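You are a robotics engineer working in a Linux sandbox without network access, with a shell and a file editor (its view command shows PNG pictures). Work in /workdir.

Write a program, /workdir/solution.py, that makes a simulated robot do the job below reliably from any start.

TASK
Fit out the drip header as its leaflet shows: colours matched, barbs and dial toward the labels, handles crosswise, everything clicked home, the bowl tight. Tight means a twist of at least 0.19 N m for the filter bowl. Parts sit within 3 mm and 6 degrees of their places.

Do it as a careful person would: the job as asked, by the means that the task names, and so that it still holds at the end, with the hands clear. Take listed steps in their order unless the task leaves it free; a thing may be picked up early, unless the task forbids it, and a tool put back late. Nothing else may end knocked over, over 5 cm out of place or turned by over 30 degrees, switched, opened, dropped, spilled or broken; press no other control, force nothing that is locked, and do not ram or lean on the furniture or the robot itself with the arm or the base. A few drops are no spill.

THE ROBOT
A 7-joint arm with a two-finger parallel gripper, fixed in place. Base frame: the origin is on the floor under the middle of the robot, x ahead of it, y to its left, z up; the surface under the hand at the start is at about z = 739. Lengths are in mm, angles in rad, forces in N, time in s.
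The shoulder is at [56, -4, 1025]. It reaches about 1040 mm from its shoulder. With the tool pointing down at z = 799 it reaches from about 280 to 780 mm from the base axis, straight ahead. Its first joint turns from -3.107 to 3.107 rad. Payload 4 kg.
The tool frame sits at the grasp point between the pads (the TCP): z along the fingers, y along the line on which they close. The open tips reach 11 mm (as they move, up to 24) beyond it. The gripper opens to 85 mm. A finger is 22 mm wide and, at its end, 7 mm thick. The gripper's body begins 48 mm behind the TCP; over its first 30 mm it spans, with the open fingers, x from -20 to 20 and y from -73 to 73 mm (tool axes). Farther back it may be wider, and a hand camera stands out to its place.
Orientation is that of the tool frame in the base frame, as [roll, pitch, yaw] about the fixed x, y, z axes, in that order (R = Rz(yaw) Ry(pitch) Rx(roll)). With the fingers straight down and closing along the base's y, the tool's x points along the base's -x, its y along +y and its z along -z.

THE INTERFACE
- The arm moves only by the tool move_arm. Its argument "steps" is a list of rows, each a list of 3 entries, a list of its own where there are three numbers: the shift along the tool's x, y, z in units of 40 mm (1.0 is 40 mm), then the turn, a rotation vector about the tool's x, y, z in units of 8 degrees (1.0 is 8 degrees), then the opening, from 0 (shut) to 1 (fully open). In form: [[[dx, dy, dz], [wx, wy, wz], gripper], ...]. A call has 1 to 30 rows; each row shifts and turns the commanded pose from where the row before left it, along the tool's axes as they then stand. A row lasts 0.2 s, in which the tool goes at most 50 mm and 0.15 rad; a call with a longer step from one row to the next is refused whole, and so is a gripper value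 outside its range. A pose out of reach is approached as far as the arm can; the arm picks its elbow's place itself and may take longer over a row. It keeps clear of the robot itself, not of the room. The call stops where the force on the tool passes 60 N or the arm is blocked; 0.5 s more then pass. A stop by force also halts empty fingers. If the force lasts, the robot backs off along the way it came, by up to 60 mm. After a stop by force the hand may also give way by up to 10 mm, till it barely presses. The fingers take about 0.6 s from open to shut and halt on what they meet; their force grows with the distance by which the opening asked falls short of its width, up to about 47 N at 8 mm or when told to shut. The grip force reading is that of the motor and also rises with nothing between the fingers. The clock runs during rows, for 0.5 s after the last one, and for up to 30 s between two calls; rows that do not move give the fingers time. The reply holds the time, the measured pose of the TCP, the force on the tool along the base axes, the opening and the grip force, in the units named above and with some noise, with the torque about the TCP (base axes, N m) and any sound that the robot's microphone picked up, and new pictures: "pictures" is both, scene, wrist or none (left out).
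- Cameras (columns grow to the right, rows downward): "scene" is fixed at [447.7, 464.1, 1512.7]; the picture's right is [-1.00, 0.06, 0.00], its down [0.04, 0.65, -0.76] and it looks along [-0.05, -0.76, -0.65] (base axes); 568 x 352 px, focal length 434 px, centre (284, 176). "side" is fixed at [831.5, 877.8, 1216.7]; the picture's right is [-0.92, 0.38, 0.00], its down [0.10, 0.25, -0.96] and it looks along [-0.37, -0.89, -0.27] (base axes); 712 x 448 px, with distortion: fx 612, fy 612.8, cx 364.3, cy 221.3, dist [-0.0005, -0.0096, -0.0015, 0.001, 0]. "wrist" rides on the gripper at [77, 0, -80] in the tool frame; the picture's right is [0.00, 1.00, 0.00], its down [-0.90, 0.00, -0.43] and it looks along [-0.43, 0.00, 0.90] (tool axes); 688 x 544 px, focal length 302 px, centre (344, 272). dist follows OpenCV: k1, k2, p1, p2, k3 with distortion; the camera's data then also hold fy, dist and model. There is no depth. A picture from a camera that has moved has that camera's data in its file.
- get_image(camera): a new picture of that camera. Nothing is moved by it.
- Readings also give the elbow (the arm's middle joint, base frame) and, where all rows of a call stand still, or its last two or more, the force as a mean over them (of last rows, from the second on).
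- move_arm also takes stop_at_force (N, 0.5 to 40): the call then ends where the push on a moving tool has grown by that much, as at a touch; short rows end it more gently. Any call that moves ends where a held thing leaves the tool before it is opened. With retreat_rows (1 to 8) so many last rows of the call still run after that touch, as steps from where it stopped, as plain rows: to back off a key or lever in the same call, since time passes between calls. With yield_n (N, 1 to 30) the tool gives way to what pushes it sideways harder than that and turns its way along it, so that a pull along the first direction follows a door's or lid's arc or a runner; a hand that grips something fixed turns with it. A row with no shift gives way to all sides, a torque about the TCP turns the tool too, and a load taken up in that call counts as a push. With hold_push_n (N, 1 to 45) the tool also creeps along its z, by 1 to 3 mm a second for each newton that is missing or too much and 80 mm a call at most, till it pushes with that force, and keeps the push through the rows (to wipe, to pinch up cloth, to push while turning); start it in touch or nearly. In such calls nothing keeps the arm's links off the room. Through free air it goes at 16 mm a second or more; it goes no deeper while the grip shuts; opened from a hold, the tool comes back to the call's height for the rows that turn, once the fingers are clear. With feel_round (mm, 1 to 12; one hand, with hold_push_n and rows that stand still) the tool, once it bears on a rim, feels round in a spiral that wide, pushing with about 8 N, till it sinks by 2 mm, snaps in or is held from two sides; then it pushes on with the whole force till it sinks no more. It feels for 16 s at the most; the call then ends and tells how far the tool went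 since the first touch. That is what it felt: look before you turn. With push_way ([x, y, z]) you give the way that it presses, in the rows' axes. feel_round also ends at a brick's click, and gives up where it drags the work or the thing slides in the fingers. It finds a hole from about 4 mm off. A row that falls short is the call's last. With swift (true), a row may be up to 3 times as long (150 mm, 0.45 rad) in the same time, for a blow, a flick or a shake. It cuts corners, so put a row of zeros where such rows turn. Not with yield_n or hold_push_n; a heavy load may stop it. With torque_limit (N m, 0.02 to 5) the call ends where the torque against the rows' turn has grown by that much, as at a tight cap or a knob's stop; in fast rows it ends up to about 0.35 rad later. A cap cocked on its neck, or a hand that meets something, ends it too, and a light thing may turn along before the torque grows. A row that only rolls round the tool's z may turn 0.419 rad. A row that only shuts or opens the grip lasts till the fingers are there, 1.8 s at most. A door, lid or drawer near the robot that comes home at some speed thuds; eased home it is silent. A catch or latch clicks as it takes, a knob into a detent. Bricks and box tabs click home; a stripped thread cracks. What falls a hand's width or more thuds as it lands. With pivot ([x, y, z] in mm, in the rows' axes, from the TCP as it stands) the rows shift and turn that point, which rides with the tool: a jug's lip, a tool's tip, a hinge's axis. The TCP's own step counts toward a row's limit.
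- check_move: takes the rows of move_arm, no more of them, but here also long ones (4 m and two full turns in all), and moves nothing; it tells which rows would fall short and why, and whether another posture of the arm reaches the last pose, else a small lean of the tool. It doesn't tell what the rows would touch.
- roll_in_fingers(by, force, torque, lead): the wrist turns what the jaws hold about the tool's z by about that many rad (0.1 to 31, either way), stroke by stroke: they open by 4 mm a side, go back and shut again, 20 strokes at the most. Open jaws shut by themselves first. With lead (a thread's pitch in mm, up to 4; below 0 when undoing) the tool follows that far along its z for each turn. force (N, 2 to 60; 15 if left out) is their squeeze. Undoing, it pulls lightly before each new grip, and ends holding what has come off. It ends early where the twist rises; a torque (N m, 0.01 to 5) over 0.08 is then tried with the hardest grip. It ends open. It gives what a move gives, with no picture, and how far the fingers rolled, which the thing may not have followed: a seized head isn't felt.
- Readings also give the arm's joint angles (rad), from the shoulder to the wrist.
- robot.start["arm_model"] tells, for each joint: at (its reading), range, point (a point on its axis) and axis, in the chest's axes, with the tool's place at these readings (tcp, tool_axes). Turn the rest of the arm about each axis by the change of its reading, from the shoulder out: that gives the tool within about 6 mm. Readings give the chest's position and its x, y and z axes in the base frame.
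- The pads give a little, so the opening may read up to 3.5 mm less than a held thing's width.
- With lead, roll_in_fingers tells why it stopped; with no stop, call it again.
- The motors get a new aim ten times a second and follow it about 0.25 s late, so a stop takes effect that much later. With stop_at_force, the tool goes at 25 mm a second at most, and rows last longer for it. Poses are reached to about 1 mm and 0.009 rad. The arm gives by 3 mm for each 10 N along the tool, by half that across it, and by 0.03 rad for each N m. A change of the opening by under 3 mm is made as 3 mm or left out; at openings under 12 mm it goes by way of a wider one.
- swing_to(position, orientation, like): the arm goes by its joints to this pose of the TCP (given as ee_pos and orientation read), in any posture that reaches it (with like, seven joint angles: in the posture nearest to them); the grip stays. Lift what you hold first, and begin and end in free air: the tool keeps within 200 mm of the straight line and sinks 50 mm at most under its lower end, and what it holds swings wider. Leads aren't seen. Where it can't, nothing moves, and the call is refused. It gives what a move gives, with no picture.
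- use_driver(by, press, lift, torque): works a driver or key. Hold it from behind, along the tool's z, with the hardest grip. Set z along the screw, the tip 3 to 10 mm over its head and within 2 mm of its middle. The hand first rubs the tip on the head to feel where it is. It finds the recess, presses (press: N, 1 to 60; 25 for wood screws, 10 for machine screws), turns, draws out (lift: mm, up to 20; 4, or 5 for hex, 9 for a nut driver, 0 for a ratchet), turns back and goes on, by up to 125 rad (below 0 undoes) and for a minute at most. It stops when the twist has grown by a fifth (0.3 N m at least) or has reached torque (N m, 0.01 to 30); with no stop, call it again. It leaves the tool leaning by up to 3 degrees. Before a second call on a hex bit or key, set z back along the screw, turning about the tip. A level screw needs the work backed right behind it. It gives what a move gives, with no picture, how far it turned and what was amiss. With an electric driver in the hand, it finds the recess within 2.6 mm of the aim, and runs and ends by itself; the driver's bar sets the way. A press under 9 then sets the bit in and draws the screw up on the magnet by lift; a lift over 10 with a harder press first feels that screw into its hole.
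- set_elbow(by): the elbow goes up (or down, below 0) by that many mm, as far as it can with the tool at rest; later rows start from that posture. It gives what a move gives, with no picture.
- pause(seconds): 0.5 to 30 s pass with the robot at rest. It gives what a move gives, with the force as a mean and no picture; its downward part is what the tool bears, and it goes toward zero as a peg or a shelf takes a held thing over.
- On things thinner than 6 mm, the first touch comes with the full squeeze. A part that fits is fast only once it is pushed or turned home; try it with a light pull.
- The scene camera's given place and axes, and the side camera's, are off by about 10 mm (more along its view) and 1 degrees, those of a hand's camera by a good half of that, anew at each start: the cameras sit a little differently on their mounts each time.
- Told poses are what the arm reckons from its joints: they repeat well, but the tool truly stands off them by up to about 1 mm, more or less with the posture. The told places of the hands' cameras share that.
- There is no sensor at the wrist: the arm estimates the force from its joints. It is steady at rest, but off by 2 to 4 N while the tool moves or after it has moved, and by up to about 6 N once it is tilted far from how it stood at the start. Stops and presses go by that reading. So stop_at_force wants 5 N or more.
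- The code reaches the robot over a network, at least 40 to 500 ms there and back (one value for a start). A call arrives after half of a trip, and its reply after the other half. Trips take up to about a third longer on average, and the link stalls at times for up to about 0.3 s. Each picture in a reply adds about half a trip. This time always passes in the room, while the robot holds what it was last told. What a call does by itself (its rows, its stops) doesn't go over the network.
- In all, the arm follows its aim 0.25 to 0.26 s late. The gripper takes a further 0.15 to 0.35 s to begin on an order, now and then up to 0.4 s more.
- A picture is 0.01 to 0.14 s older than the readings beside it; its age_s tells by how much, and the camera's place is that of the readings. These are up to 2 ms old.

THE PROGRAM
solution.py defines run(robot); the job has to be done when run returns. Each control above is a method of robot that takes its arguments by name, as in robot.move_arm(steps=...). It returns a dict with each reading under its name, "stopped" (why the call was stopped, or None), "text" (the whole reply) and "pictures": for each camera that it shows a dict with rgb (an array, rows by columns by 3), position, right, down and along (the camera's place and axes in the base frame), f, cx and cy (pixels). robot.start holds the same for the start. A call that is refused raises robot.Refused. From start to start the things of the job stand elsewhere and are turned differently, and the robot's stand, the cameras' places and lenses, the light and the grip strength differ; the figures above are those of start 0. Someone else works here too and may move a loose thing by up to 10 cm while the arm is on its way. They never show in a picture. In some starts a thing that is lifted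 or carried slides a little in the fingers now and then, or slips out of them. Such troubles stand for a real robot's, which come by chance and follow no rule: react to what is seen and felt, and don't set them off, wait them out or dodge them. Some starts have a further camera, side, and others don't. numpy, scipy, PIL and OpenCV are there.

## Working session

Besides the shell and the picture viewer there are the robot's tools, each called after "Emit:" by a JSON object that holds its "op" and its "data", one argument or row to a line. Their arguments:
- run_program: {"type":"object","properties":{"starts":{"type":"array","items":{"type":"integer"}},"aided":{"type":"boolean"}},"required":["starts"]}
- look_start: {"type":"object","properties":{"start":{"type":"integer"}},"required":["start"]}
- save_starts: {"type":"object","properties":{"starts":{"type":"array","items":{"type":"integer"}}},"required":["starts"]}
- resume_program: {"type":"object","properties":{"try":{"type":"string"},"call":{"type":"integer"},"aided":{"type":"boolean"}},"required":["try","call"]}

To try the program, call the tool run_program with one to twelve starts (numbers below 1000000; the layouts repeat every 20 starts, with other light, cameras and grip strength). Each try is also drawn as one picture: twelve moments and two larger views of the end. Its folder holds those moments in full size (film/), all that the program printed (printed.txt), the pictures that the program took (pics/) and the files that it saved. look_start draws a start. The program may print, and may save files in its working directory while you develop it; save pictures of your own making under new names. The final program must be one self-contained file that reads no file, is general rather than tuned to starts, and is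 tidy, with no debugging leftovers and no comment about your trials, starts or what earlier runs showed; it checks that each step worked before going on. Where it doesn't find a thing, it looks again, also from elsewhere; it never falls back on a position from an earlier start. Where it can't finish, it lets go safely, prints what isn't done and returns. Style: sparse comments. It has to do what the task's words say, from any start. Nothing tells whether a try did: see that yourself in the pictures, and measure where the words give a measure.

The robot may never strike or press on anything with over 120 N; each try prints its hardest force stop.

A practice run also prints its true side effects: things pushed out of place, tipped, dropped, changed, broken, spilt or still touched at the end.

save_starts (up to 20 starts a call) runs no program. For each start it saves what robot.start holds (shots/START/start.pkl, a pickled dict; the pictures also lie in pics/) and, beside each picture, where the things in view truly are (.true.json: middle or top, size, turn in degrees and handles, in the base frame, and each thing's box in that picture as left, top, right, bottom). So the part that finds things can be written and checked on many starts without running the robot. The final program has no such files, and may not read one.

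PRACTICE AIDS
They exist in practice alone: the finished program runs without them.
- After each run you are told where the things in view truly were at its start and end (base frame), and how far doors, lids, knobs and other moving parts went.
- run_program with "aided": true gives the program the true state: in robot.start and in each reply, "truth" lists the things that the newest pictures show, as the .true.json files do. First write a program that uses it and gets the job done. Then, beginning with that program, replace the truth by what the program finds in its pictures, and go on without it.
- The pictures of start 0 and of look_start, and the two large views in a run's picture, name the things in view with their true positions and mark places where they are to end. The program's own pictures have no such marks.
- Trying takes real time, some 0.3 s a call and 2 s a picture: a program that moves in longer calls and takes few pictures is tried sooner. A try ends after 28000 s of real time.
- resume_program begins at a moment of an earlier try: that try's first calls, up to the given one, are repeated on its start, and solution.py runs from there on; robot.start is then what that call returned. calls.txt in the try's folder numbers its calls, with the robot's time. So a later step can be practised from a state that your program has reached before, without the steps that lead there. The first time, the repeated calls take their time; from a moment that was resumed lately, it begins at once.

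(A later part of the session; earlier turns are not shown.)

```bash
cd /workdir && cat src/00_base.py src/10_arm.py src/12_move.py src/15_solid.py src/16_hand.py
```

```text
"""Fits out the drip header: cartridges, taps, handles, gauge, spine, disc pack and bowl, in the leaflet's order.

Lengths are in mm and angles in rad. A pose is a 4x4 matrix in the base frame unless it says otherwise.
"""
import collections
import contextlib
import functools
import itertools

import cv2
import numpy as np
from scipy.linalg import block_diag
from scipy.spatial import ConvexHull
from scipy.spatial.distance import cdist
from scipy.spatial.transform import Rotation

EX, EY, EZ = np.eye(3)
DEG = np.pi / 180
TABLE = 739.0


class Trouble(Exception):
    """A step did not work."""


def unit(v):
    v = np.asarray(v, float)
    return v / np.maximum(np.linalg.norm(v, axis=-1, keepdims=True), 1e-9)


def rot(vector):
    return cv2.Rodrigues(np.asarray(vector, float))[0]


def rotvec(R):
    return cv2.Rodrigues(np.ascontiguousarray(R))[0][:, 0]


def pose(R=None, t=(0, 0, 0)):
    T = np.eye(4)
    T[:3, 3] = t
    if R is not None:
        T[:3, :3] = R
    return T


def inv(T):
    return pose(T[:3, :3].T, -T[:3, :3].T @ T[:3, 3])


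def apply(T, points):
    return np.asarray(points, float) @ T[:3, :3].T + T[:3, 3]


def shifted(T, by):
    return pose(T[:3, :3], T[:3, 3] + by)


def turn(angle, axis=EZ):
    return pose(rot(angle * np.asarray(axis, float)))


def nudge(six):
    return pose(rot(six[3:]), six[:3])


def between(A, B, share):
    return pose(rot(share * rotvec(B[:3, :3] @ A[:3, :3].T)) @ A[:3, :3], A[:3, 3] + share * (B[:3, 3] - A[:3, 3]))


def wrap(angle, period=2 * np.pi):
    return (angle + period / 2) % period - period / 2


def heading(v):
    return float(np.arctan2(v[1], v[0]))


def level(angle):
    return np.array([np.cos(angle), np.sin(angle), 0.0])


def angle_between(a, b):
    return float(np.arccos(np.clip(unit(a) @ unit(b), -1, 1)))


def frame(z, y, t=(0, 0, 0)):
    """The pose with this z axis whose y axis lies nearest to the one given."""
    z = unit(z)
    x = unit(np.cross(y, z))
    return pose(np.column_stack([x, np.cross(z, x), z]), t)


class Kinematics:
    """The arm's joints: where a posture puts the tool, and the postures that reach a tool pose."""
    UPPER, FORE, HAND = 420.8, 314.3, 309.5
    SWIVELS = np.linspace(-0.9, 0.9, 7)

    def __init__(self, start):
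        model = start['arm_model']
        chest = pose(np.array(start['chest axes']).T, start['chest position'])
        self.rest = np.array(model['at'])
        self.range = np.array(model['range'])
        self.points = apply(chest, model['point'])
        self.axes = unit(np.array(model['axis']) @ chest[:3, :3].T)
        self.tool = chest @ pose(np.array(model['tool_axes']).T, model['tcp'])
        self.shoulder = np.array([*self.points[0, :2], self.points[1, 2]])

    def chain(self, q):
        """The tool's pose and its Jacobian, in metres and rad."""
        T, points, axes = np.eye(4), [], []
        for point, axis, change in zip(self.points, self.axes, q - self.rest):
            points.append(apply(T, point))
            axes.append(T[:3, :3] @ axis)
            R = rot(axis * change)
            T = T @ pose(R, point - R @ point)
        T = T @ self.tool
        return T, np.hstack([np.cross(axes, T[:3, 3] - points) / 1000, axes]).T

    def forward(self, q):
        return self.chain(q)[0]

    def track(self, q, goal):
        """The posture that a straight move from this one ends in, or None where it can't be made."""
        for _ in range(40):
            T, J = self.chain(q)
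            error = np.concatenate([(goal[:3, 3] - T[:3, 3]) / 1000, rotvec(goal[:3, :3] @ T[:3, :3].T)])
            if np.abs(error).max() < 3e-4:
                return q if q[3] > 0.14 else None
            step = J.T @ np.linalg.solve(J @ J.T + 1e-6 * np.eye(6), error)
            q = q + step * min(1, 0.15 / np.abs(step).max())
            if (q < self.range[:, 0]).any() or (q > self.range[:, 1]).any():
                return None
        return None

    def postures(self, poses):
        """For each pose, rough joint angles at each swivel of the elbow and either way of the wrist, and their strain."""
        line = poses[:, None, :3, 3] - self.HAND * poses[:, None, :3, 2] - self.shoulder
        reach = np.linalg.norm(line, axis=-1, keepdims=True)
        along, span = line / reach, reach.clip(120, self.UPPER + self.FORE - 0.1)
        up = unit(EZ - along * along[..., 2:])
        a = (self.UPPER ** 2 - self.FORE ** 2 + span ** 2) / (2 * span)
        out = np.cos(self.SWIVELS)[:, None] * up + np.sin(self.SWIVELS)[:, None] * np.cross(along, up)
        upper = (a * along + np.sqrt(self.UPPER ** 2 - a ** 2) * out) / self.UPPER
        ahead = np.where((upper * along)[..., :2].sum(-1) < 0, -1, 1)
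        q1, q2 = np.arctan2(ahead * upper[..., 1], ahead * upper[..., 0]), ahead * np.arccos(upper[..., 2].clip(-1, 1))
        R = self._zy(q1, q2)
        fore = np.einsum('...ji,...j->...i', R, unit(line - self.UPPER * upper))
        q3, q4 = -np.arctan2(fore[..., 1], fore[..., 0]), np.arccos(fore[..., 2].clip(-1, 1))
        M = (R @ self._zy(-q3, q4)).swapaxes(-1, -2) @ (poses[:, None, :3, :3] * [-1, -1, 1])
        q5, q7 = -np.arctan2(M[..., 1, 2], M[..., 0, 2]), -np.arctan2(M[..., 2, 1], -M[..., 2, 0])
        q6 = np.arccos(M[..., 2, 2].clip(-1, 1))
        q = np.concatenate([np.stack([q1, q2, q3, q4, q5, q6, q7], -1),
                            np.stack([q1, q2, q3, q4, wrap(q5 + np.pi), -q6, wrap(q7 + np.pi)], -1)], 1)
        margin = np.minimum(q - self.range[:, 0], self.range[:, 1] - q).min(-1)
        reach, singular = reach[..., 0], np.exp(-(q[..., 5] / 0.3) ** 2) * np.sin(q[..., 4]) ** 2
        strain = (0.5 * np.tile(self.SWIVELS, 2) ** 2 + 0.05 * (q[..., 4] ** 2 + q[..., 2] ** 2) + 0.02 * q[..., 6] ** 2
                  + 12 * np.maximum(0.35 - margin, 0) ** 2 + np.maximum(reach - 710, 0) / 15 + 2 * singular)
        return q, np.where((margin > 0.04) & (reach < self.UPPER + self.FORE - 2), strain, np.inf)

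    def easiest(self, *poses):
        """The least strained posture for the first pose from which straight moves reach the others, or None."""
        q, strain = self.postures(np.array(poses))
        worst = strain.max(0)
        for k in np.argsort(worst)[:np.isfinite(worst).sum()]:
            joints = self.track(q[0, k], poses[0])
            if joints is not None and all(self.track(joints, T) is not None for T in poses[1:]):
                return joints
        return None

    @staticmethod
    def _zy(a, b):
        ca, sa, cb, sb = np.cos(a), np.sin(a), np.cos(b), np.sin(b)
        return np.stack([ca * cb, -sa, ca * sb, sa * cb, ca, sa * sb, -sb, 0 * a, cb], -1).reshape(*a.shape, 3, 3)


class Arm:
    """Sends moves to the robot and keeps its newest readings."""

    def __init__(self, robot):
        self.robot, self.model = robot, Kinematics(robot.start)
        self.opening, self.clicked = 1.0, False
        self.note(robot.start)

    def note(self, reply):
        self.tool = pose(Rotation.from_euler('xyz', reply['orientation']).as_matrix(), reply['ee_pos'])
        self.joints, self.gap = np.array(reply['joint angles']), reply['finger_gap']
        self.force, self.torque = np.array(reply['wrist_force']), np.array(reply['ft_torque'])
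        self.stopped, self.text = reply.get('stopped'), reply.get('text', '')
        self.clicked |= any(line.startswith('heard') and ('snap' in line or 'click' in line) for line in self.text.splitlines())

    def call(self, name, **arguments):
        try:
            self.note(getattr(self.robot, name)(**arguments))
        except self.robot.Refused as refusal:
            raise Trouble(f'the robot refused a move: {refusal}') from refusal

    def follow(self, poses, **options):
        """Goes through these poses, one row each; False if the move was cut short."""
        steps = [inv(a) @ b for a, b in zip([self.tool, *poses], poses)]
        if max(np.linalg.norm(rotvec(T[:3, :3])) for T in steps) > 0.145:
            return self.follow([T for a, b in zip([self.tool, *poses], poses) for T in (between(a, b, 0.5), b)], **options)
        rows = [[(T[:3, 3] / 40).tolist(), (rotvec(T[:3, :3]) / (8 * DEG)).tolist(), self.opening] for T in steps]
        for first in range(0, len(rows), 30):
            self.call('move_arm', steps=rows[first:first + 30], pictures='none', **options)
            if self.stopped:
                return False
        return True

    def line(self, goal, stride=25.0, **options):
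        step = inv(self.tool) @ goal
        count = int(max(np.linalg.norm(step[:3, 3]) / stride, np.linalg.norm(rotvec(step[:3, :3])) / 0.1)) + 1
        return self.follow([between(self.tool, goal, (k + 1) / count) for k in range(count)], **options)

    def rise(self, height, stride=25.0):
        return self.line(shifted(self.tool, height * EZ), stride)

    def settle(self, goal, within=0.5):
        """Takes up what the joints' friction left of a move."""
        for _ in range(3):
            error = inv(self.tool) @ goal
            if np.linalg.norm(error[:3, 3]) < within and np.linalg.norm(rotvec(error[:3, :3])) < 0.012:
                break
            self.line(goal)

    def rest(self, rows=1, **options):
        return self.follow([self.tool] * rows, **options)

    def set_gap(self, gap):
        self.opening = float(np.clip(gap / 85, 0, 1))
        self.rest()

    def swing(self, joints):
        T = self.model.forward(joints)
        self.call('swing_to', position=T[:3, 3].tolist(), like=joints.tolist(),
                  orientation=Rotation.from_matrix(T[:3, :3]).as_euler('xyz').tolist())
        return not self.stopped


class Solid:
    """A convex piece of one colour, kept as its corners and its face planes."""

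    def __init__(self, corners, colour, planes=None):
        self.corners, self.colour = np.asarray(corners, float), colour
        self.planes = np.unique(ConvexHull(self.corners).equations.round(5), axis=0) if planes is None else planes
        self.middle = (self.corners.max(0) + self.corners.min(0)) / 2
        self.radius = np.linalg.norm(self.corners - self.middle, axis=1).max()

    def at(self, T):
        return Solid(apply(T, self.corners), self.colour, self.planes @ inv(T))

    def distance(self, points):
        """Never more than the true distance; below zero inside."""
        return (points @ self.planes[:, :3].T + self.planes[:, 3]).max(-1)

    def may_hide(self, points, origin):
        return (np.vstack([points, origin]) @ self.planes[:, :3].T + self.planes[:, 3]).min(0).max() < -2

    def crossing(self, origin, points):
        """Where rays from the origin enter, in units of the way to each point; infinite for a miss."""
        slope = (points - origin) @ self.planes[:, :3].T
        height = self.planes[:, :3] @ origin + self.planes[:, 3]
        t = -height / np.where(np.abs(slope) < 1e-9, 1e-9, slope)
        enter, leave = np.where(slope < 0, t, 0).max(1), np.where(slope >= 0, t, np.inf).min(1)
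        return np.where(enter < leave, enter, np.inf)


def box(x, y, z, colour):
    return Solid(list(itertools.product(x, y, z)), colour)


def lathe(profile, colour, sides=24, phase=0.0):
    """The solid swept by (radius, height) pairs round the z axis."""
    angles = phase + np.arange(sides) * 2 * np.pi / sides
    return Solid([(r * np.cos(a), r * np.sin(a), z) for r, z in profile for a in angles], colour)


def rod(radius, low, high, colour, sides=24, phase=0.0):
    return lathe([(radius, low), (radius, high)], colour, sides, phase)


def placed(solids, T):
    return [solid.at(T) for solid in solids]


def middle_of(solids):
    return max(solids, key=lambda solid: solid.radius).middle


BODY = np.array([(0, y, -66, 20) for y in (-22, 0, 22)] + [(0, y, -88, 30) for y in (-16, 16)]
                + [(0, 0, z, 41) for z in (-112, -140, -170)] + [(0, 0, z, 50) for z in (-205, -245, -285, -310)]
                + [(80, y, -95, 23) for y in (-10, 10)] + [(55, 0, -110, 20), (-42, 0, -92, 19), (-42, 0, -108, 19)]
                + [(x, y, -148, 20) for x in (45, 63) for y in (-30, 0, 30)], float)
PALM = box((-32, 32), (-38, 38), (-90, -58), 'black')


def fingertip(gap):
    """How far the tips reach beyond the TCP."""
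    return np.sqrt(56.7 ** 2 - (gap / 2 - 5.5) ** 2) - 32


def finger_shapes(gap):
    """The side view (y, z) of a finger and of its links, each with its half width."""
    y, z = gap / 2, fingertip(gap)
    pad = [(y, z), (y + 7, z), (y + 13, z - 6), (y + 13, z - 38), (y, z - 38)]
    links = [(y + 1, z - 43), (y + 13, z - 38), (y + 31, z - 44), (63 + gap / 10, -56 - gap / 4), (7, -77)]
    return (np.array(pad), 11), (np.array(links), 19)


@functools.cache
def finger_solids(gap):
    return [Solid([(x, side * y, z) for x in (-half, half) for y, z in shape], 'black')
            for shape, half in finger_shapes(gap) for side in (-1, 1)]


@functools.cache
def hand_balls(gap):
    """Balls (x, y, z, radius) that cover the hand; the fingers are covered by bare points."""
    points = []
    for shape, half in finger_shapes(gap):
        for a, b in zip(shape, np.roll(shape, -1, 0)):
            edge = np.linspace(a, b, int(np.linalg.norm(b - a) / (0.65 * half)) + 1, endpoint=False)
            points += [(x, side * y, z, 0) for y, z in edge for x in np.linspace(-half, half, 4) for side in (-1, 1)]
    return np.vstack([points, BODY])


def balls_round(solids):
    return np.array([(*corner, 0) for solid in solids for corner in solid.corners[::1 + len(solid.corners) // 32]]
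                    + [(*solid.middle, -solid.distance(solid.middle)) for solid in solids])


def clearance(T, balls, solids, enough=30.0):
    """The least distance from balls that ride on this pose to any of the solids."""
    centres, least = apply(T, balls[:, :3]), enough
    if not solids:
        return least
    middles, radii = np.array([s.middle for s in solids]), np.array([s.radius for s in solids])
    near = cdist(middles, centres) - balls[:, 3] - radii[:, None]
    for k in np.flatnonzero(near.min(1) < enough):
        close = near[k] < least
        if close.any():
            least = min(least, (solids[k].distance(centres[close]) - balls[close, 3]).min())
    return least
```

```bash
cd /workdir && cat src/20_view.py src/25_fit.py src/30_header.py src/35_parts.py
```

```text
MOUNT = pose(np.array([[0, -0.9021, -0.4314], [1, 0, 0], [0, -0.4314, 0.9021]]), (77.0, 0.0, -79.7))
COLOURS = ('red', 'green', 'yellow', 'blue')
# Weights on white-balanced RGB that are high on a material and low on what lies round it.
CONTRAST = {'red': (1, -0.5, -0.5), 'green': (-1, 1.5, -0.5), 'yellow': (0.3, 0.7, -1), 'blue': (-0.5, -0.5, 1),
            'orange': (1.2, -0.4, -0.8), 'wood': (2, -0.5, -1.5), 'black': (-0.45, -0.33, -0.2),
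            'white': (0.2, 0.33, 0.45), 'pale': (0.2, 0.33, 0.45), 'grey': (-2.6, -0.3, 2.6)}
# Materials that can't be told apart where they meet. Pale is white that may lie in shade.
KIN = collections.defaultdict(tuple, {a: pair for pair in (('black', 'grey'), ('white', 'pale'), ('wood', 'orange')) for a in pair})


def alike(a, b):
    return a == b or a in KIN[b]


def fill(canvas, pixels, value):
    if len(pixels):
        cv2.fillConvexPoly(canvas, cv2.convexHull(np.rint(pixels.clip(-20000, 20000) * 8).astype(np.int32)), value, shift=3)


class View:
    """One picture of the hand camera, white-balanced on the table top."""

    def __init__(self, picture, gap, eye, scene=None):
        told = pose(np.column_stack([picture['right'], picture['down'], picture['along']]), picture['position'])
        self.tool = told @ inv(MOUNT)
        self.gap, self.f, self.centre = gap, picture['f'], np.array([picture['cx'], picture['cy']]) - 0.5
        self.raw = picture['rgb']
        self.size = np.array(self.raw.shape[1::-1])
        self.set_eye(eye)
        self.balance(scene)

    def set_eye(self, eye):
        self.eye = eye
        self.camera = self.tool @ eye
        self.origin = self.camera[:3, 3]
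        self.fingers = placed([*finger_solids(round(self.gap)), PALM], self.tool)
        self.hand = self.paint(self.fingers, 3)

    def balance(self, scene):
        """Divides the picture by a smooth one of the bare table."""
        logs = np.log(cv2.resize(self.raw, None, fx=1 / 8, fy=1 / 8, interpolation=cv2.INTER_AREA) + 0.5)
        v, u = np.meshgrid(*(np.linspace(-1, 1, n) for n in logs.shape[:2]), indexing='ij')
        terms = np.stack([1 + 0 * u, u, v, u * u, u * v, v * v], -1)
        pixels = (np.stack([u, v], -1) + 1) / 2 * (self.size - 8) + 4
        free = ~self.read(self.hand, pixels)
        if scene:
            bare = scene.on_table(self.on_level(pixels, TABLE)) & ~self.read(self.paint(scene.solids(), 4), pixels)
            free &= bare | ((free & bare).sum() < 30)
        base = np.log(scene.white) if scene and scene.white is not None else np.median(logs[free & (scene is not None or v < 0.3)], 0)
        weights = np.zeros((6, 3))
        for tint, light in ((0.06, 0.6), (0.045, 0.5), (0.03, 0.4), (0.025, 0.3)):
            off = logs - base - terms @ weights
            plain = free & (np.abs(off - off.mean(-1, keepdims=True)).max(-1) < tint) & (np.abs(off.mean(-1)) < light)
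            A = terms[plain]
            weights = np.linalg.solve(A.T @ A + np.diag([3, 15, 15, 40, 40, 40]), A.T @ (logs[plain] - base))
        field = np.exp(base + terms @ weights).astype(np.float32)
        self.white, self.masks = np.median(field[free], 0), {}
        self.image = cv2.GaussianBlur(self.raw / cv2.resize(field, tuple(self.size)), (0, 0), 0.6)

    def project(self, points, camera=None):
        camera = self.camera if camera is None else camera
        local = (np.asarray(points, float) - camera[:3, 3]) @ camera[:3, :3]
        return local[..., :2] / np.maximum(local[..., 2:], 5.0) * self.f + self.centre

    def on_level(self, pixels, z):
        flat = (np.asarray(pixels, float) - self.centre) / self.f
        rays = flat @ self.camera[:3, :2].T + self.camera[:3, 2]
        return self.origin + rays * ((z - self.origin[2]) / np.minimum(rays[..., 2:], -0.02))

    def inside(self, pixels, border=3):
        return ((pixels >= border) & (pixels < self.size - 1 - border)).all(-1)

    def read(self, image, pixels):
        at = np.clip(np.rint(pixels), 0, self.size - 1).astype(int)
        return image[at[..., 1], at[..., 0]]

    def cast(self, solid):
        """Pixels whose hull is the picture of a solid, also of one that reaches behind the camera."""
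        corners, depth = solid.corners, (solid.corners - self.origin) @ self.camera[:3, 2] - 15
        ahead = depth > 0
        if not ahead.all():
            share = (depth[ahead, None] / (depth[ahead, None] - depth[~ahead]))[..., None]
            corners = np.vstack([corners[ahead], *(corners[ahead, None] * (1 - share) + corners[~ahead] * share)])
        return self.project(corners)

    def paint(self, solids, grow=0):
        """The pixels that these solids cover."""
        canvas = np.zeros(self.raw.shape[:2], np.uint8)
        for solid in solids:
            fill(canvas, self.cast(solid), 1)
        return cv2.dilate(canvas, np.ones((2 * grow + 1,) * 2)) > 0

    def mask(self, colour, loose=False):
        """Where a material plainly shows; if loose, where it may lie in glare or shade."""
        if not self.masks:
            hue, sat, value = cv2.split(cv2.cvtColor(cv2.GaussianBlur(self.image, (0, 0), 0.6), cv2.COLOR_RGB2HSV))
            vivid, cold = sat * value > 0.09, (hue > 185) & (hue < 260)
            red, green, yellow = (hue > 340) | (hue < 10), (hue > 105) & (hue < 175), (hue > 37) & (hue < 62)
            brown = (hue >= 10) & (hue <= 37)
            grey = cold & (sat > 0.06) & (sat <= 0.47) & (value < 1.3)
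            black = (sat <= 0.47) & ((cold & (sat > 0.06) & (value < 0.85)) | (value < 0.27))
            white = (sat < 0.3) & ((cold & (sat > 0.045) & (value > 0.95)) | ((value > 1.3) & (cold | (sat < 0.06))))
            dull = grey | black | ((sat < 0.12) & (value < 0.7))
            masks = {'red': (red & (sat > 0.42) & vivid, red & (sat > 0.2)),
                     'green': (green & (sat > 0.25) & (sat * value > 0.06), (hue > 90) & (hue < 190) & (sat > 0.1)),
                     'yellow': (yellow & (sat > 0.46) & vivid, (hue > 30) & (hue < 66) & (sat > 0.27)),
                     'blue': (cold & (sat > 0.47) & vivid, cold & (sat > 0.25)),
                     'orange': ((hue > 5) & (hue < 32) & (sat > 0.6) & vivid, (red | brown) & (sat > 0.3)),
                     'wood': (brown & (sat > 0.2) & (sat * value < 0.5), (red | (hue < 25)) & (sat > 0.07)),
                     'grey': (grey, dull), 'black': (black, dull),
                     'white': (white, (sat < 0.12) & cold), 'pale': (white, (sat < 0.22) | grey)}
            self.masks = {name: sure.view(np.uint8) + (sure | maybe | (value < 0.4)) for name, (sure, maybe) in masks.items()}
        return self.masks[colour] > 1 - loose

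    def blobs(self, mask, least):
        """The pixels of each connected patch of at least this many."""
        count, labels, stats, _ = cv2.connectedComponentsWithStats(mask.astype(np.uint8), connectivity=8)
        found = []
        for k in np.flatnonzero(stats[1:count, 4] >= least) + 1:
            x, y, w, h = stats[k, :4]
            found.append(np.argwhere(labels[y:y + h, x:x + w] == k)[:, ::-1] + [x, y])
        return found

    def edges(self, pixels, normals, colour, reach):
        """Where the colour ends along each outward normal, and how sharply."""
        steps = np.arange(-reach - 2, reach + 2.1, 0.5)
        along = normals[:, ::-1] * [1, -1]
        spots = (pixels[:, None] + normals[:, None] * steps[:, None]).astype(np.float32)
        profile = sum(cv2.remap(self.image, spots + (k * along[:, None]).astype(np.float32), None, cv2.INTER_LINEAR,
                                borderMode=cv2.BORDER_REPLICATE) for k in (-1.2, 0, 1.2)) @ CONTRAST[colour] / 3
        drop = (profile[:, :-6] + profile[:, 1:-5] + profile[:, 2:-4]
                - profile[:, 4:-2] - profile[:, 5:-1] - profile[:, 6:]) / 3
        steps = steps[3:-3]
        peak = np.zeros_like(drop, bool)
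        peak[:, 1:-1] = (drop[:, 1:-1] >= drop[:, :-2]) & (drop[:, 1:-1] > drop[:, 2:])
        best = np.argmax(np.where(peak, drop * np.exp(-0.7 * (steps / reach) ** 2), -1), 1).clip(1, len(steps) - 2)
        rows = np.arange(len(best))
        before, top, after = (drop[rows, best + k] for k in (-1, 0, 1))
        fine = 0.25 * (after - before) / np.maximum(2 * top - before - after, 1e-6)
        return pixels + normals * (steps[best] + fine.clip(-0.5, 0.5))[:, None], np.where(peak[rows, best], top, 0)


def solve(residuals, x, doubt, scale):
    """A robust Gauss-Newton step for unknowns whose prior about zero has this covariance; returns the new one too."""
    probe, prior = np.minimum(np.sqrt(np.diag(doubt)), 1.0) * 1e-3, np.linalg.inv(doubt)
    r, trust = residuals(x)
    J = np.column_stack([(residuals(x + step)[0] - r) / h for step, h in zip(np.diag(probe), probe)])
    change = np.zeros_like(x)
    for _ in range(4):
        weight = trust / (1 + ((r + J @ change) / scale) ** 2) ** 2
        H = J.T @ (J * weight[:, None]) + prior
        change = -np.linalg.solve(H, J.T @ (weight * r) + prior @ x)
    return x + change, np.linalg.inv(H)


def spread(*deviations):
    return np.diag(np.square(deviations))


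def outline(view, solids, others=(), spacing=3.0):
    """Points on the visible outline of some solids, with their outward normals in the picture and their colours."""
    points, normals, owners = [], [], []
    for k, solid in enumerate(solids):
        flat = view.project(solid.corners)
        ring = cv2.convexHull(flat.astype(np.float32), returnPoints=False)[:, 0]
        sides = flat[np.roll(ring, -1)] - flat[ring]
        lengths = np.maximum(np.linalg.norm(sides, axis=1), 1e-6)
        ends = np.cumsum(lengths)
        count = int(np.clip(ends[-1] / spacing, 10, 70))
        way = (np.arange(count) + 0.5) * ends[-1] / count
        side = np.searchsorted(ends, way)
        a, b = solid.corners[ring[side]], solid.corners[np.roll(ring, -1)[side]]
        share = 1 - (ends[side] - way) / lengths[side]
        share = share / np.linalg.norm(b - view.origin, axis=1) / (
            share / np.linalg.norm(b - view.origin, axis=1) + (1 - share) / np.linalg.norm(a - view.origin, axis=1))
        points.append(a + (b - a) * share[:, None])
        normals.append(sides[side, ::-1] * [1, -1] / lengths[side, None])
        owners.append(np.full(count, k))
    points, normals, owners = np.vstack(points), np.vstack(normals), np.concatenate(owners)
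    colours = np.array([solid.colour for solid in solids])[owners]
    depth = (points - view.origin) @ view.camera[:3, 2]
    beyond = points + normals @ view.camera[:3, :2].T * (2.5 * depth / view.f)[:, None]
    seen = view.inside(view.project(points), 5) & (depth > 30)
    own = np.ones(len(points), bool)
    for k, solid in enumerate(solids):
        hit = np.where(owners == k, np.inf, solid.crossing(view.origin, beyond))
        plain = np.isin(colours, (solid.colour, *KIN[solid.colour], 'black', 'grey'))
        own &= ~((hit < 1 - 1 / depth) | (np.isfinite(hit) & plain))
        own &= (owners == k) | (solid.crossing(view.origin, points) > 1 - 1 / depth)
    rays = unit(points - view.origin)
    for solid in others:
        to_solid = solid.middle - view.origin
        if (np.linalg.norm(np.cross(rays, to_solid), axis=1) < solid.radius + 5).any():
            hit = np.minimum(solid.crossing(view.origin, beyond), solid.crossing(view.origin, points))
            seen &= ~((hit < 1) | (np.isfinite(hit) & np.isin(colours, (solid.colour, *KIN[solid.colour]))))
    keep = own & seen
    return points[keep], normals[keep], colours[keep], keep.sum() / max(own.sum(), 1)


def find_outline(view, points, normals, colours, reach):
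    pixels = view.project(points)
    found, strength = pixels.copy(), np.zeros(len(pixels))
    for colour in set(colours):
        mine = colours == colour
        found[mine], strength[mine] = view.edges(pixels[mine], normals[mine], colour, reach)
    return found, np.clip(strength / 0.12 - 0.3, 0, 1)


def refine(sights, solids, T, doubt, reaches=(5, 3, 2)):
    """Moves solids from this pose onto their outline in each (view, other solids).

    The doubt is the covariance of a shift and a turn about their middle, in the base axes; the new one is returned.
    """
    pivot = pose(t=apply(T, middle_of(solids)))
    base, x = inv(pivot) @ T, np.zeros(7)
    prior = block_diag(doubt, 0.5 ** 2)  # the last unknown is the blur's share in the outline, in pixels
    for reach in reaches:
        now, data = pivot @ nudge(x[:6]), []
        for view, others in sights:
            points, normals, colours, _ = outline(view, placed(solids, now @ base), others)
            if len(points):
                data.append((view, apply(inv(now), points), normals, *find_outline(view, points, normals, colours, reach)))
        if not data:
            break

        def residuals(x):
            moved = pivot @ nudge(x[:6])
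            gaps = [((view.project(apply(moved, local)) - found) * normals).sum(1) + x[6]
                    for view, local, normals, found, _ in data]
            return np.concatenate(gaps), np.concatenate([trust for *_, trust in data]) * min(1.0, 3 / reach)

        x, doubt = solve(residuals, x, prior, max(0.5 * reach, 1.0))
    return pivot @ nudge(x[:6]) @ base, doubt[:6, :6]


def agreement(view, solids, others=()):
    """How well the picture shows these solids (0 to 1), and the share of their outline that is in sight."""
    points, normals, colours, share = outline(view, solids, others, 2.0)
    if len(points) < 6:
        return 0.0, 0.0
    pixels = view.project(points)
    found, trust = find_outline(view, points, normals, colours, 3)
    slack = np.clip(0.8 * view.f / np.linalg.norm(points - view.origin, axis=1), 1.3, 2.2)
    sharp = trust * np.exp(-0.5 * (np.linalg.norm(found - pixels, axis=1) / slack) ** 2)
    filled = np.zeros(len(points))
    for colour in set(colours):
        mine = colours == colour
        filled[mine] = np.max([view.read(view.mask(colour, loose=True), pixels[mine] - k * normals[mine]) for k in (2, 3.5)], 0)
    return float(np.mean(sharp * (0.25 + 0.75 * filled))), share


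def right_way_round(view, thing, T, others):
    """Whether the thing is dark where it should be, from -1 to 1; 0 where that can't be seen."""
    if not thing.shading:
        return 0.0
    means = []
    for points, normals in thing.shading[:2]:
        points = apply(T, points)
        seen = ((unit(view.origin - points) * (normals @ T[:3, :3].T)).sum(1) > 0.4) & view.inside(view.project(points))
        for solid in others:
            if seen.any() and np.linalg.norm(np.cross(unit(points[0] - view.origin), solid.middle - view.origin)) < solid.radius + 60:
                seen &= solid.crossing(view.origin, points) > 1
        if seen.mean() < 0.12:
            return 0.0
        means.append(view.read(view.image, view.project(points[seen])).mean())
    return np.tanh((np.log((means[1] + 0.01) / (means[0] + 0.01)) - thing.shading[2]) / 0.12)


# The header's frame lies on the table under the filter head: x along the pipe to the outlets, y away from the labels.
BOARD_TOP = 15.0
GAUGE_X = 68.0
OUTLET_X = (132.0, 196.0, 260.0, 324.0)
LABELS = [(x, -60.0, 28.0, 13.0) for x in OUTLET_X] + [(0.0, -60.0, 28.0, 10.0)]
ALONG_PIPE = pose(t=(0, 0, 35)) @ turn(np.pi / 2, EY)
HEADER = [box((-63, 362), (-76.5, 41.5), (0, BOARD_TOP), 'wood'),
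          rod(18.5, -63, -42, 'blue', 12).at(ALONG_PIPE), rod(18.5, -42, 362, 'black', 12).at(ALONG_PIPE),
          rod(26, BOARD_TOP, 59, 'black', 16), rod(22, 59, 70, 'black', 16),
          rod(11, 50, 71, 'yellow', 12).at(pose(t=(GAUGE_X, 0, 0)))]
HEADER += [rod(radius, 40, top, 'black', 12).at(pose(t=(x, 0, 0))) for x in OUTLET_X for radius, top in ((18, 59), (12, 73))]
HEADER += [box((x - 5, x + 5), (-22, 22), (BOARD_TOP, 46), 'grey') for x in (42, 164, 292)]


def label_points(label, inset, count=5):
    x, y, half_x, half_y = label
    grid = np.array(list(itertools.product(np.linspace(-1, 1, count), (-1, 0, 1))))
    return np.column_stack([grid * [half_x - inset, half_y - inset] + [x, y], np.full(len(grid), BOARD_TOP)])


def spot_header(view):
    """A rough pose of the header and the colours of its labels, or None."""
    patches = []
    for colour in COLOURS:
        closed = cv2.morphologyEx(view.mask(colour).astype(np.uint8), cv2.MORPH_CLOSE, np.ones((3, 3)))
        for pixels in view.blobs(closed, 60):
            flat = view.on_level(pixels, TABLE + BOARD_TOP)
            if 35 < max(cv2.minAreaRect(flat[:, :2].astype(np.float32))[1]) < 75:
                patches.append(flat.mean(0))
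    inner = np.array([label_points(label, 3) for label in LABELS])
    wood = label_points((150, -35, 180, 6), 0, 15)
    best = (0.0, None, None)
    for a, b in itertools.permutations(patches, 2):
        span = np.linalg.norm(b - a)
        for i, j in itertools.combinations(range(4), 2):
            if abs(span / (OUTLET_X[j] - OUTLET_X[i]) - 1) > 0.12:
                continue
            T = turn(heading(b - a))
            T[:3, 3] = (a + b) / 2 - apply(T, [(OUTLET_X[i] + OUTLET_X[j]) / 2, LABELS[0][1], BOARD_TOP])
            pixels = view.project(apply(T, inner))
            shares = np.array([view.read(view.mask(c), pixels[:4]).mean(1) for c in COLOURS])
            order = [COLOURS[k] for k in shares.argmax(0)]
            score = shares.max(0).sum() + view.read(view.mask('wood'), view.project(apply(T, wood))).mean()
            score += view.read(view.mask('white'), pixels[4]).mean()
            if len(set(order)) == 4 and shares.max(0).min() > 0.2 and score > best[0]:
                best = (score, T, order)
    return best[1:] if best[0] > 2.8 else None


def header_marks(colours):
    """Edges that tell where the header is: (points, tangents, colour), with the colour on the tangent's left."""
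    marks = []
    for (x, y, half_x, half_y), colour in zip(LABELS, [*colours, 'white']):
        corners = np.array([(x + i * half_x, y + j * half_y, BOARD_TOP) for i, j in ((-1, -1), (1, -1), (1, 1), (-1, 1))])
        sides = np.roll(corners, -1, 0) - corners
        shares = np.linspace(0.15, 0.85, 6)[:, None, None]
        marks.append(((corners + shares * sides).reshape(-1, 3), np.tile(unit(sides), (6, 1)), colour))
    ring = np.array([level(a) for a in np.arange(20) * np.pi / 10])
    for x, z, radius in [(x, 73, 7.3) for x in OUTLET_X] + [(0, 70, 7.8), (GAUGE_X, 71, 5.3)]:
        marks.append((ring * radius + [x, 0, z], np.cross(EZ, ring), 'black'))
    return marks


def find_marks(view, header, marks, reach):
    rows = []
    for spots, tangents, colour in marks:
        pixels = view.project(apply(header, spots))
        normals = unit(view.project(apply(header, spots + tangents)) - pixels)[:, ::-1] * [-1, 1]
        found, strength = view.edges(pixels, normals, colour, reach)
        seen = view.inside(pixels) & ~view.read(view.hand, pixels) & (colour != 'black' or reach < 5)
        rows.append((spots, found, normals, seen * (strength > 0.08) * 2.0))
    return [np.concatenate(column) for column in zip(*rows)]


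def fit_marks(views, edges, header, scale):
    """The header's pose and the camera's place on the hand that explain these edges, and the share that they do."""
    def unpack(x):
        return shifted(header, (TABLE - header[2, 3]) * EZ) @ nudge([*x[:3], 0, 0, x[3]]), MOUNT @ nudge(x[4:])

    def residuals(x):
        where, eye = unpack(x)
        gaps = [((view.project(apply(where, spots), view.tool @ eye) - found) * normals).sum(1)
                for view, (spots, found, normals, _) in zip(views, edges)]
        return np.concatenate(gaps), np.concatenate([trust for *_, trust in edges])

    x = np.zeros(10)
    for wide in (30, 5, scale):
        x, _ = solve(residuals, x, spread(20, 20, 0.2, 0.05, 6, 6, 12, 0.015, 0.015, 0.015), wide)
    gaps, trust = residuals(x)
    where, eye = unpack(x)
    for view in views:
        view.set_eye(eye)
    return where, eye, np.mean(np.abs(gaps[trust > 0]) < 1)


def calibrate(views, colours):
    """The header's pose, the camera's true place on the hand, and how well they fit; None without enough views."""
    marks, used, edges = header_marks(colours), [], []
    for view in views:
        spotted = spot_header(view)
        if spotted and spotted[1] == colours:
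            header = spotted[0]
            for reach in (8, 5, 3):
                found = find_marks(view, header, marks, reach)
                header, _, share = fit_marks([view], [found], header, reach / 3)
            if share > 0.7:
                used.append(view)
                edges.append(found)
    if len(used) < 3:
        return None
    header = fit_marks(used, edges, header, 1.0)[0]
    return fit_marks(used, [find_marks(view, header, marks, 2.5) for view in used], header, 0.7)


SIDEWAYS = turn(np.pi / 2, EX)
# A grip line runs through a part between these two points; the pads close on it, along one of its ways or any way.
GripLine = collections.namedtuple('GripLine', 'start end width ways cost', defaults=(None, 0))


def band(radius, low, high):
    """Points on a band round the z axis, and their normals."""
    normals = np.array([level(a) for a in np.arange(0, 2 * np.pi, 0.06)])
    return radius * normals + np.resize(np.linspace(low, high, 4), len(normals))[:, None] * EZ, normals


def underside(xs, ys):
    return np.array(list(itertools.product(xs, ys, [0]))), -EZ


class Thing:
    """A thing's frame has its origin at the foot and z up its axis. It rests at one of its (tilt, spin) in degrees."""
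    rests = [(0, 0)]
    turns = 0  # how many turns about its axis look alike; 0 for a round thing
    least = 0.45  # the score from which it counts as found
    shading = None  # a dark patch, a light one and the least log ratio between them, to tell one end from the other

    def __init__(self, colour):
        self.colour, self.body = colour, self.build(colour)
        self.middle = middle_of(self.body)
        self.corners = np.vstack([solid.corners for solid in self.body])
        self.radius = np.linalg.norm(self.corners - self.middle, axis=1).max()
        self.last = None  # where its middle was last seen
        self.put(None)

    def put(self, T):
        self.pose, self.solids = T, [] if T is None else placed(self.body, T)
        if T is not None:
            self.last = apply(T, self.middle)

    @contextlib.contextmanager
    def taken_away(self):
        T = self.pose
        self.put(None)
        yield
        self.put(T)

    def on_spot(self, T, spot):
        """This pose, shifted so that the middle is over a spot and the lowest corner on it."""
        return shifted(T, spot - [*apply(T, self.middle)[:2], apply(T, self.corners)[:, 2].min()])

    def resting(self, rest, yaw, spot):
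        return self.on_spot(turn(yaw) @ turn(rest[0] * DEG, EX) @ turn(rest[1] * DEG), spot)

    def yaws(self, rest):
        count = 24 if rest[0] % 180 else 24 // self.turns if self.turns else 1
        return np.arange(count) * np.pi / 12

    def apart(self, A, B):
        """How far two poses of it differ, at its ends and, unless it is round, at its sides."""
        ends = np.array([(0, 0, 0), (0, 0, self.corners[:, 2].max()), (self.turns and 20, 0, 0)])
        return min(np.linalg.norm(apply(A @ turn(2 * np.pi * k / max(self.turns, 1)), ends) - apply(B, ends), axis=1).max()
                   for k in range(max(self.turns, 1)))

    def __str__(self):
        return f'{self.colour} {self.name}' if self.colour in COLOURS else self.name


class LongRack(Thing):
    name, turns = 'long rack', 2

    @staticmethod
    def build(colour):
        return [box((-94, 94), (-22, 22), (0, 19), colour)]


class ShortRack(Thing):
    name, turns = 'short rack', 2

    @staticmethod
    def build(colour):
        return [box((-65, 65), (-22, 22), (0, 19), colour)]


class Part(Thing):
    """Fitted, a part is turned as the header's frame is, with its foot at x and the height of its seat.

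    On the way down its foot passes the top of what it goes over, and then the rim of the fit.
    """
    stands, clicks = True, True
    pushes = (20, 30, 40)  # the forces that may drive it home
    drag, feel = 0, 11  # the friction of the fit, and the push with which to feel for it
    slant, press_gap = 15 * DEG, 0

    def __init__(self, colour, x):
        super().__init__(colour)
        self.x, self.balls = x, balls_round(self.body)
        self.home, self.fitted, self.moves = False, False, 0


class Cartridge(Part):
    name, height, over, rim, seat = 'cartridge', 32, 73, 73, 59
    clicks, pushes, drag = False, (28,), 8
    rests = [(0, 0), (90, 0)]
    grips = [GripLine((0, 0, 2), (0, 0, 30), 14)]

    @staticmethod
    def build(colour):
        return [lathe([(5.5, 0), (7, 2), (7, 30), (5.5, 32)], colour, 16)]


class Tap(Part):
    name, height, over, rim, seat, turns = 'tap', 61, 91, 73, 59, 1
    rests = [(0, 0)] + [(90, spin) for spin in (74, -74, 110, -110, 145, -145, 180)]
    grips = [GripLine((0, 0, 1), (0, 0, 33), 34)]

    @staticmethod
    def build(colour):
        return [rod(17.2, 0, 34, colour, 12, np.pi / 12), rod(16, 34, 52, 'black'),
                box((-3.5, 3.5), (-3.5, 3.5), (52, 61), 'yellow'),
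                rod(4.5, 15, 38, 'black', 12).at(pose(t=(0, 0, 43)) @ SIDEWAYS)]


class Handle(Part):
    name, height, over, rim, seat, turns = 'handle', 17, 120, 120, 111, 2
    rests = [(0, 0), (90, 11), (90, -11), (180, 0)]
    shading = underside((-1.5, 0, 1.5), (-1.5, 0, 1.5)), underside((-13, -9, 9, 13), (-1.5, 1.5)), 0.2
    grips = [GripLine((0, 0, 0), (0, 0, 17), 16, [EY]), GripLine((0, 0, 0), (0, 0, 17), 40, [EX], 1)]

    @staticmethod
    def build(colour):
        plan = [(i * x, j * y) for x, y in ((20, 4.1), (1, 7.8)) for i in (-1, 1) for j in (-1, 1)]
        return [Solid([(x, y, z) for x, y in plan for z in (0, 17)], colour)]


class Gauge(Part):
    name, height, over, rim, seat, turns = 'gauge', 70, 71, 71, 57.5, 1
    stands, feel = False, 8
    rests = [(90, 0), (90, 180)] + [(tilt, spin) for tilt in (68, 100, 130, 165) for spin in (90, -90)]
    grips = [GripLine((0, -11, 47.5), (0, 11, 47.5), 45, [EX], 1), GripLine((0, 0, 30), (0, 0, 66), 22, [EY])]

    @staticmethod
    def build(colour):
        face = pose(t=(0, 0, 47.5)) @ SIDEWAYS
        return [rod(22.5, -11, 11, colour, 32).at(face), rod(20, 11, 11.2, 'white').at(face),
                rod(8.7, 15.5, 26, 'yellow', 6), rod(5, 0, 15.5, 'yellow', 12)]


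class Spine(Part):
    name, height, over, rim, seat = 'spine', 92, 70, 70, 58
    least, slant = 0.3, 25 * DEG
    rests = [(0, 0), (90, 0)]
    shading = band(7.5, 13, 18), band(7.5, 74, 79), 0.0
    grips = [GripLine((0, 0, 4), (0, 0, 88), 15)]

    @staticmethod
    def build(colour):
        return [lathe([(7.5, 0), (7.5, 87), (5, 91.9)], 'pale', 16), rod(5, 91.9, 92, colour, 16)]


class Pack(Part):
    name, height, over, rim, seat = 'disc pack', 64, 150, 150, 70
    clicks, pushes, press_gap = False, (12,), 22
    rests = [(0, 0), (90, 0)]
    grips = [GripLine((0, 0, 1), (0, 0, 63), 36)]

    @staticmethod
    def build(colour):
        return [rod(18, 0, 64, colour)]


class Bowl(Part):
    name, height, over, rim, seat = 'bowl', 107, 150, 70, 59
    clicks, pushes = False, ()
    rests = [(0, 0), (92, 0)]
    shading = band(28, 10, 24), band(25, 80, 95), 0.0
    grips = [GripLine((0, 0, 30), (0, 0, 98), 50)]

    @staticmethod
    def build(colour):
        return [rod(28, 0, 28, colour), lathe([(25, 28), (25, 98), (22, 103.6), (8, 107)], colour)]


def job_parts(colours):
    """All parts in the leaflet's order, for outlets whose labels have these colours."""
    return ([kind(colour, x) for kind in (Cartridge, Tap, Handle) for colour, x in zip(colours, OUTLET_X)]
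            + [Gauge('black', GAUGE_X), Spine('white', 0), Pack('orange', 0), Bowl('grey', 0)])
```

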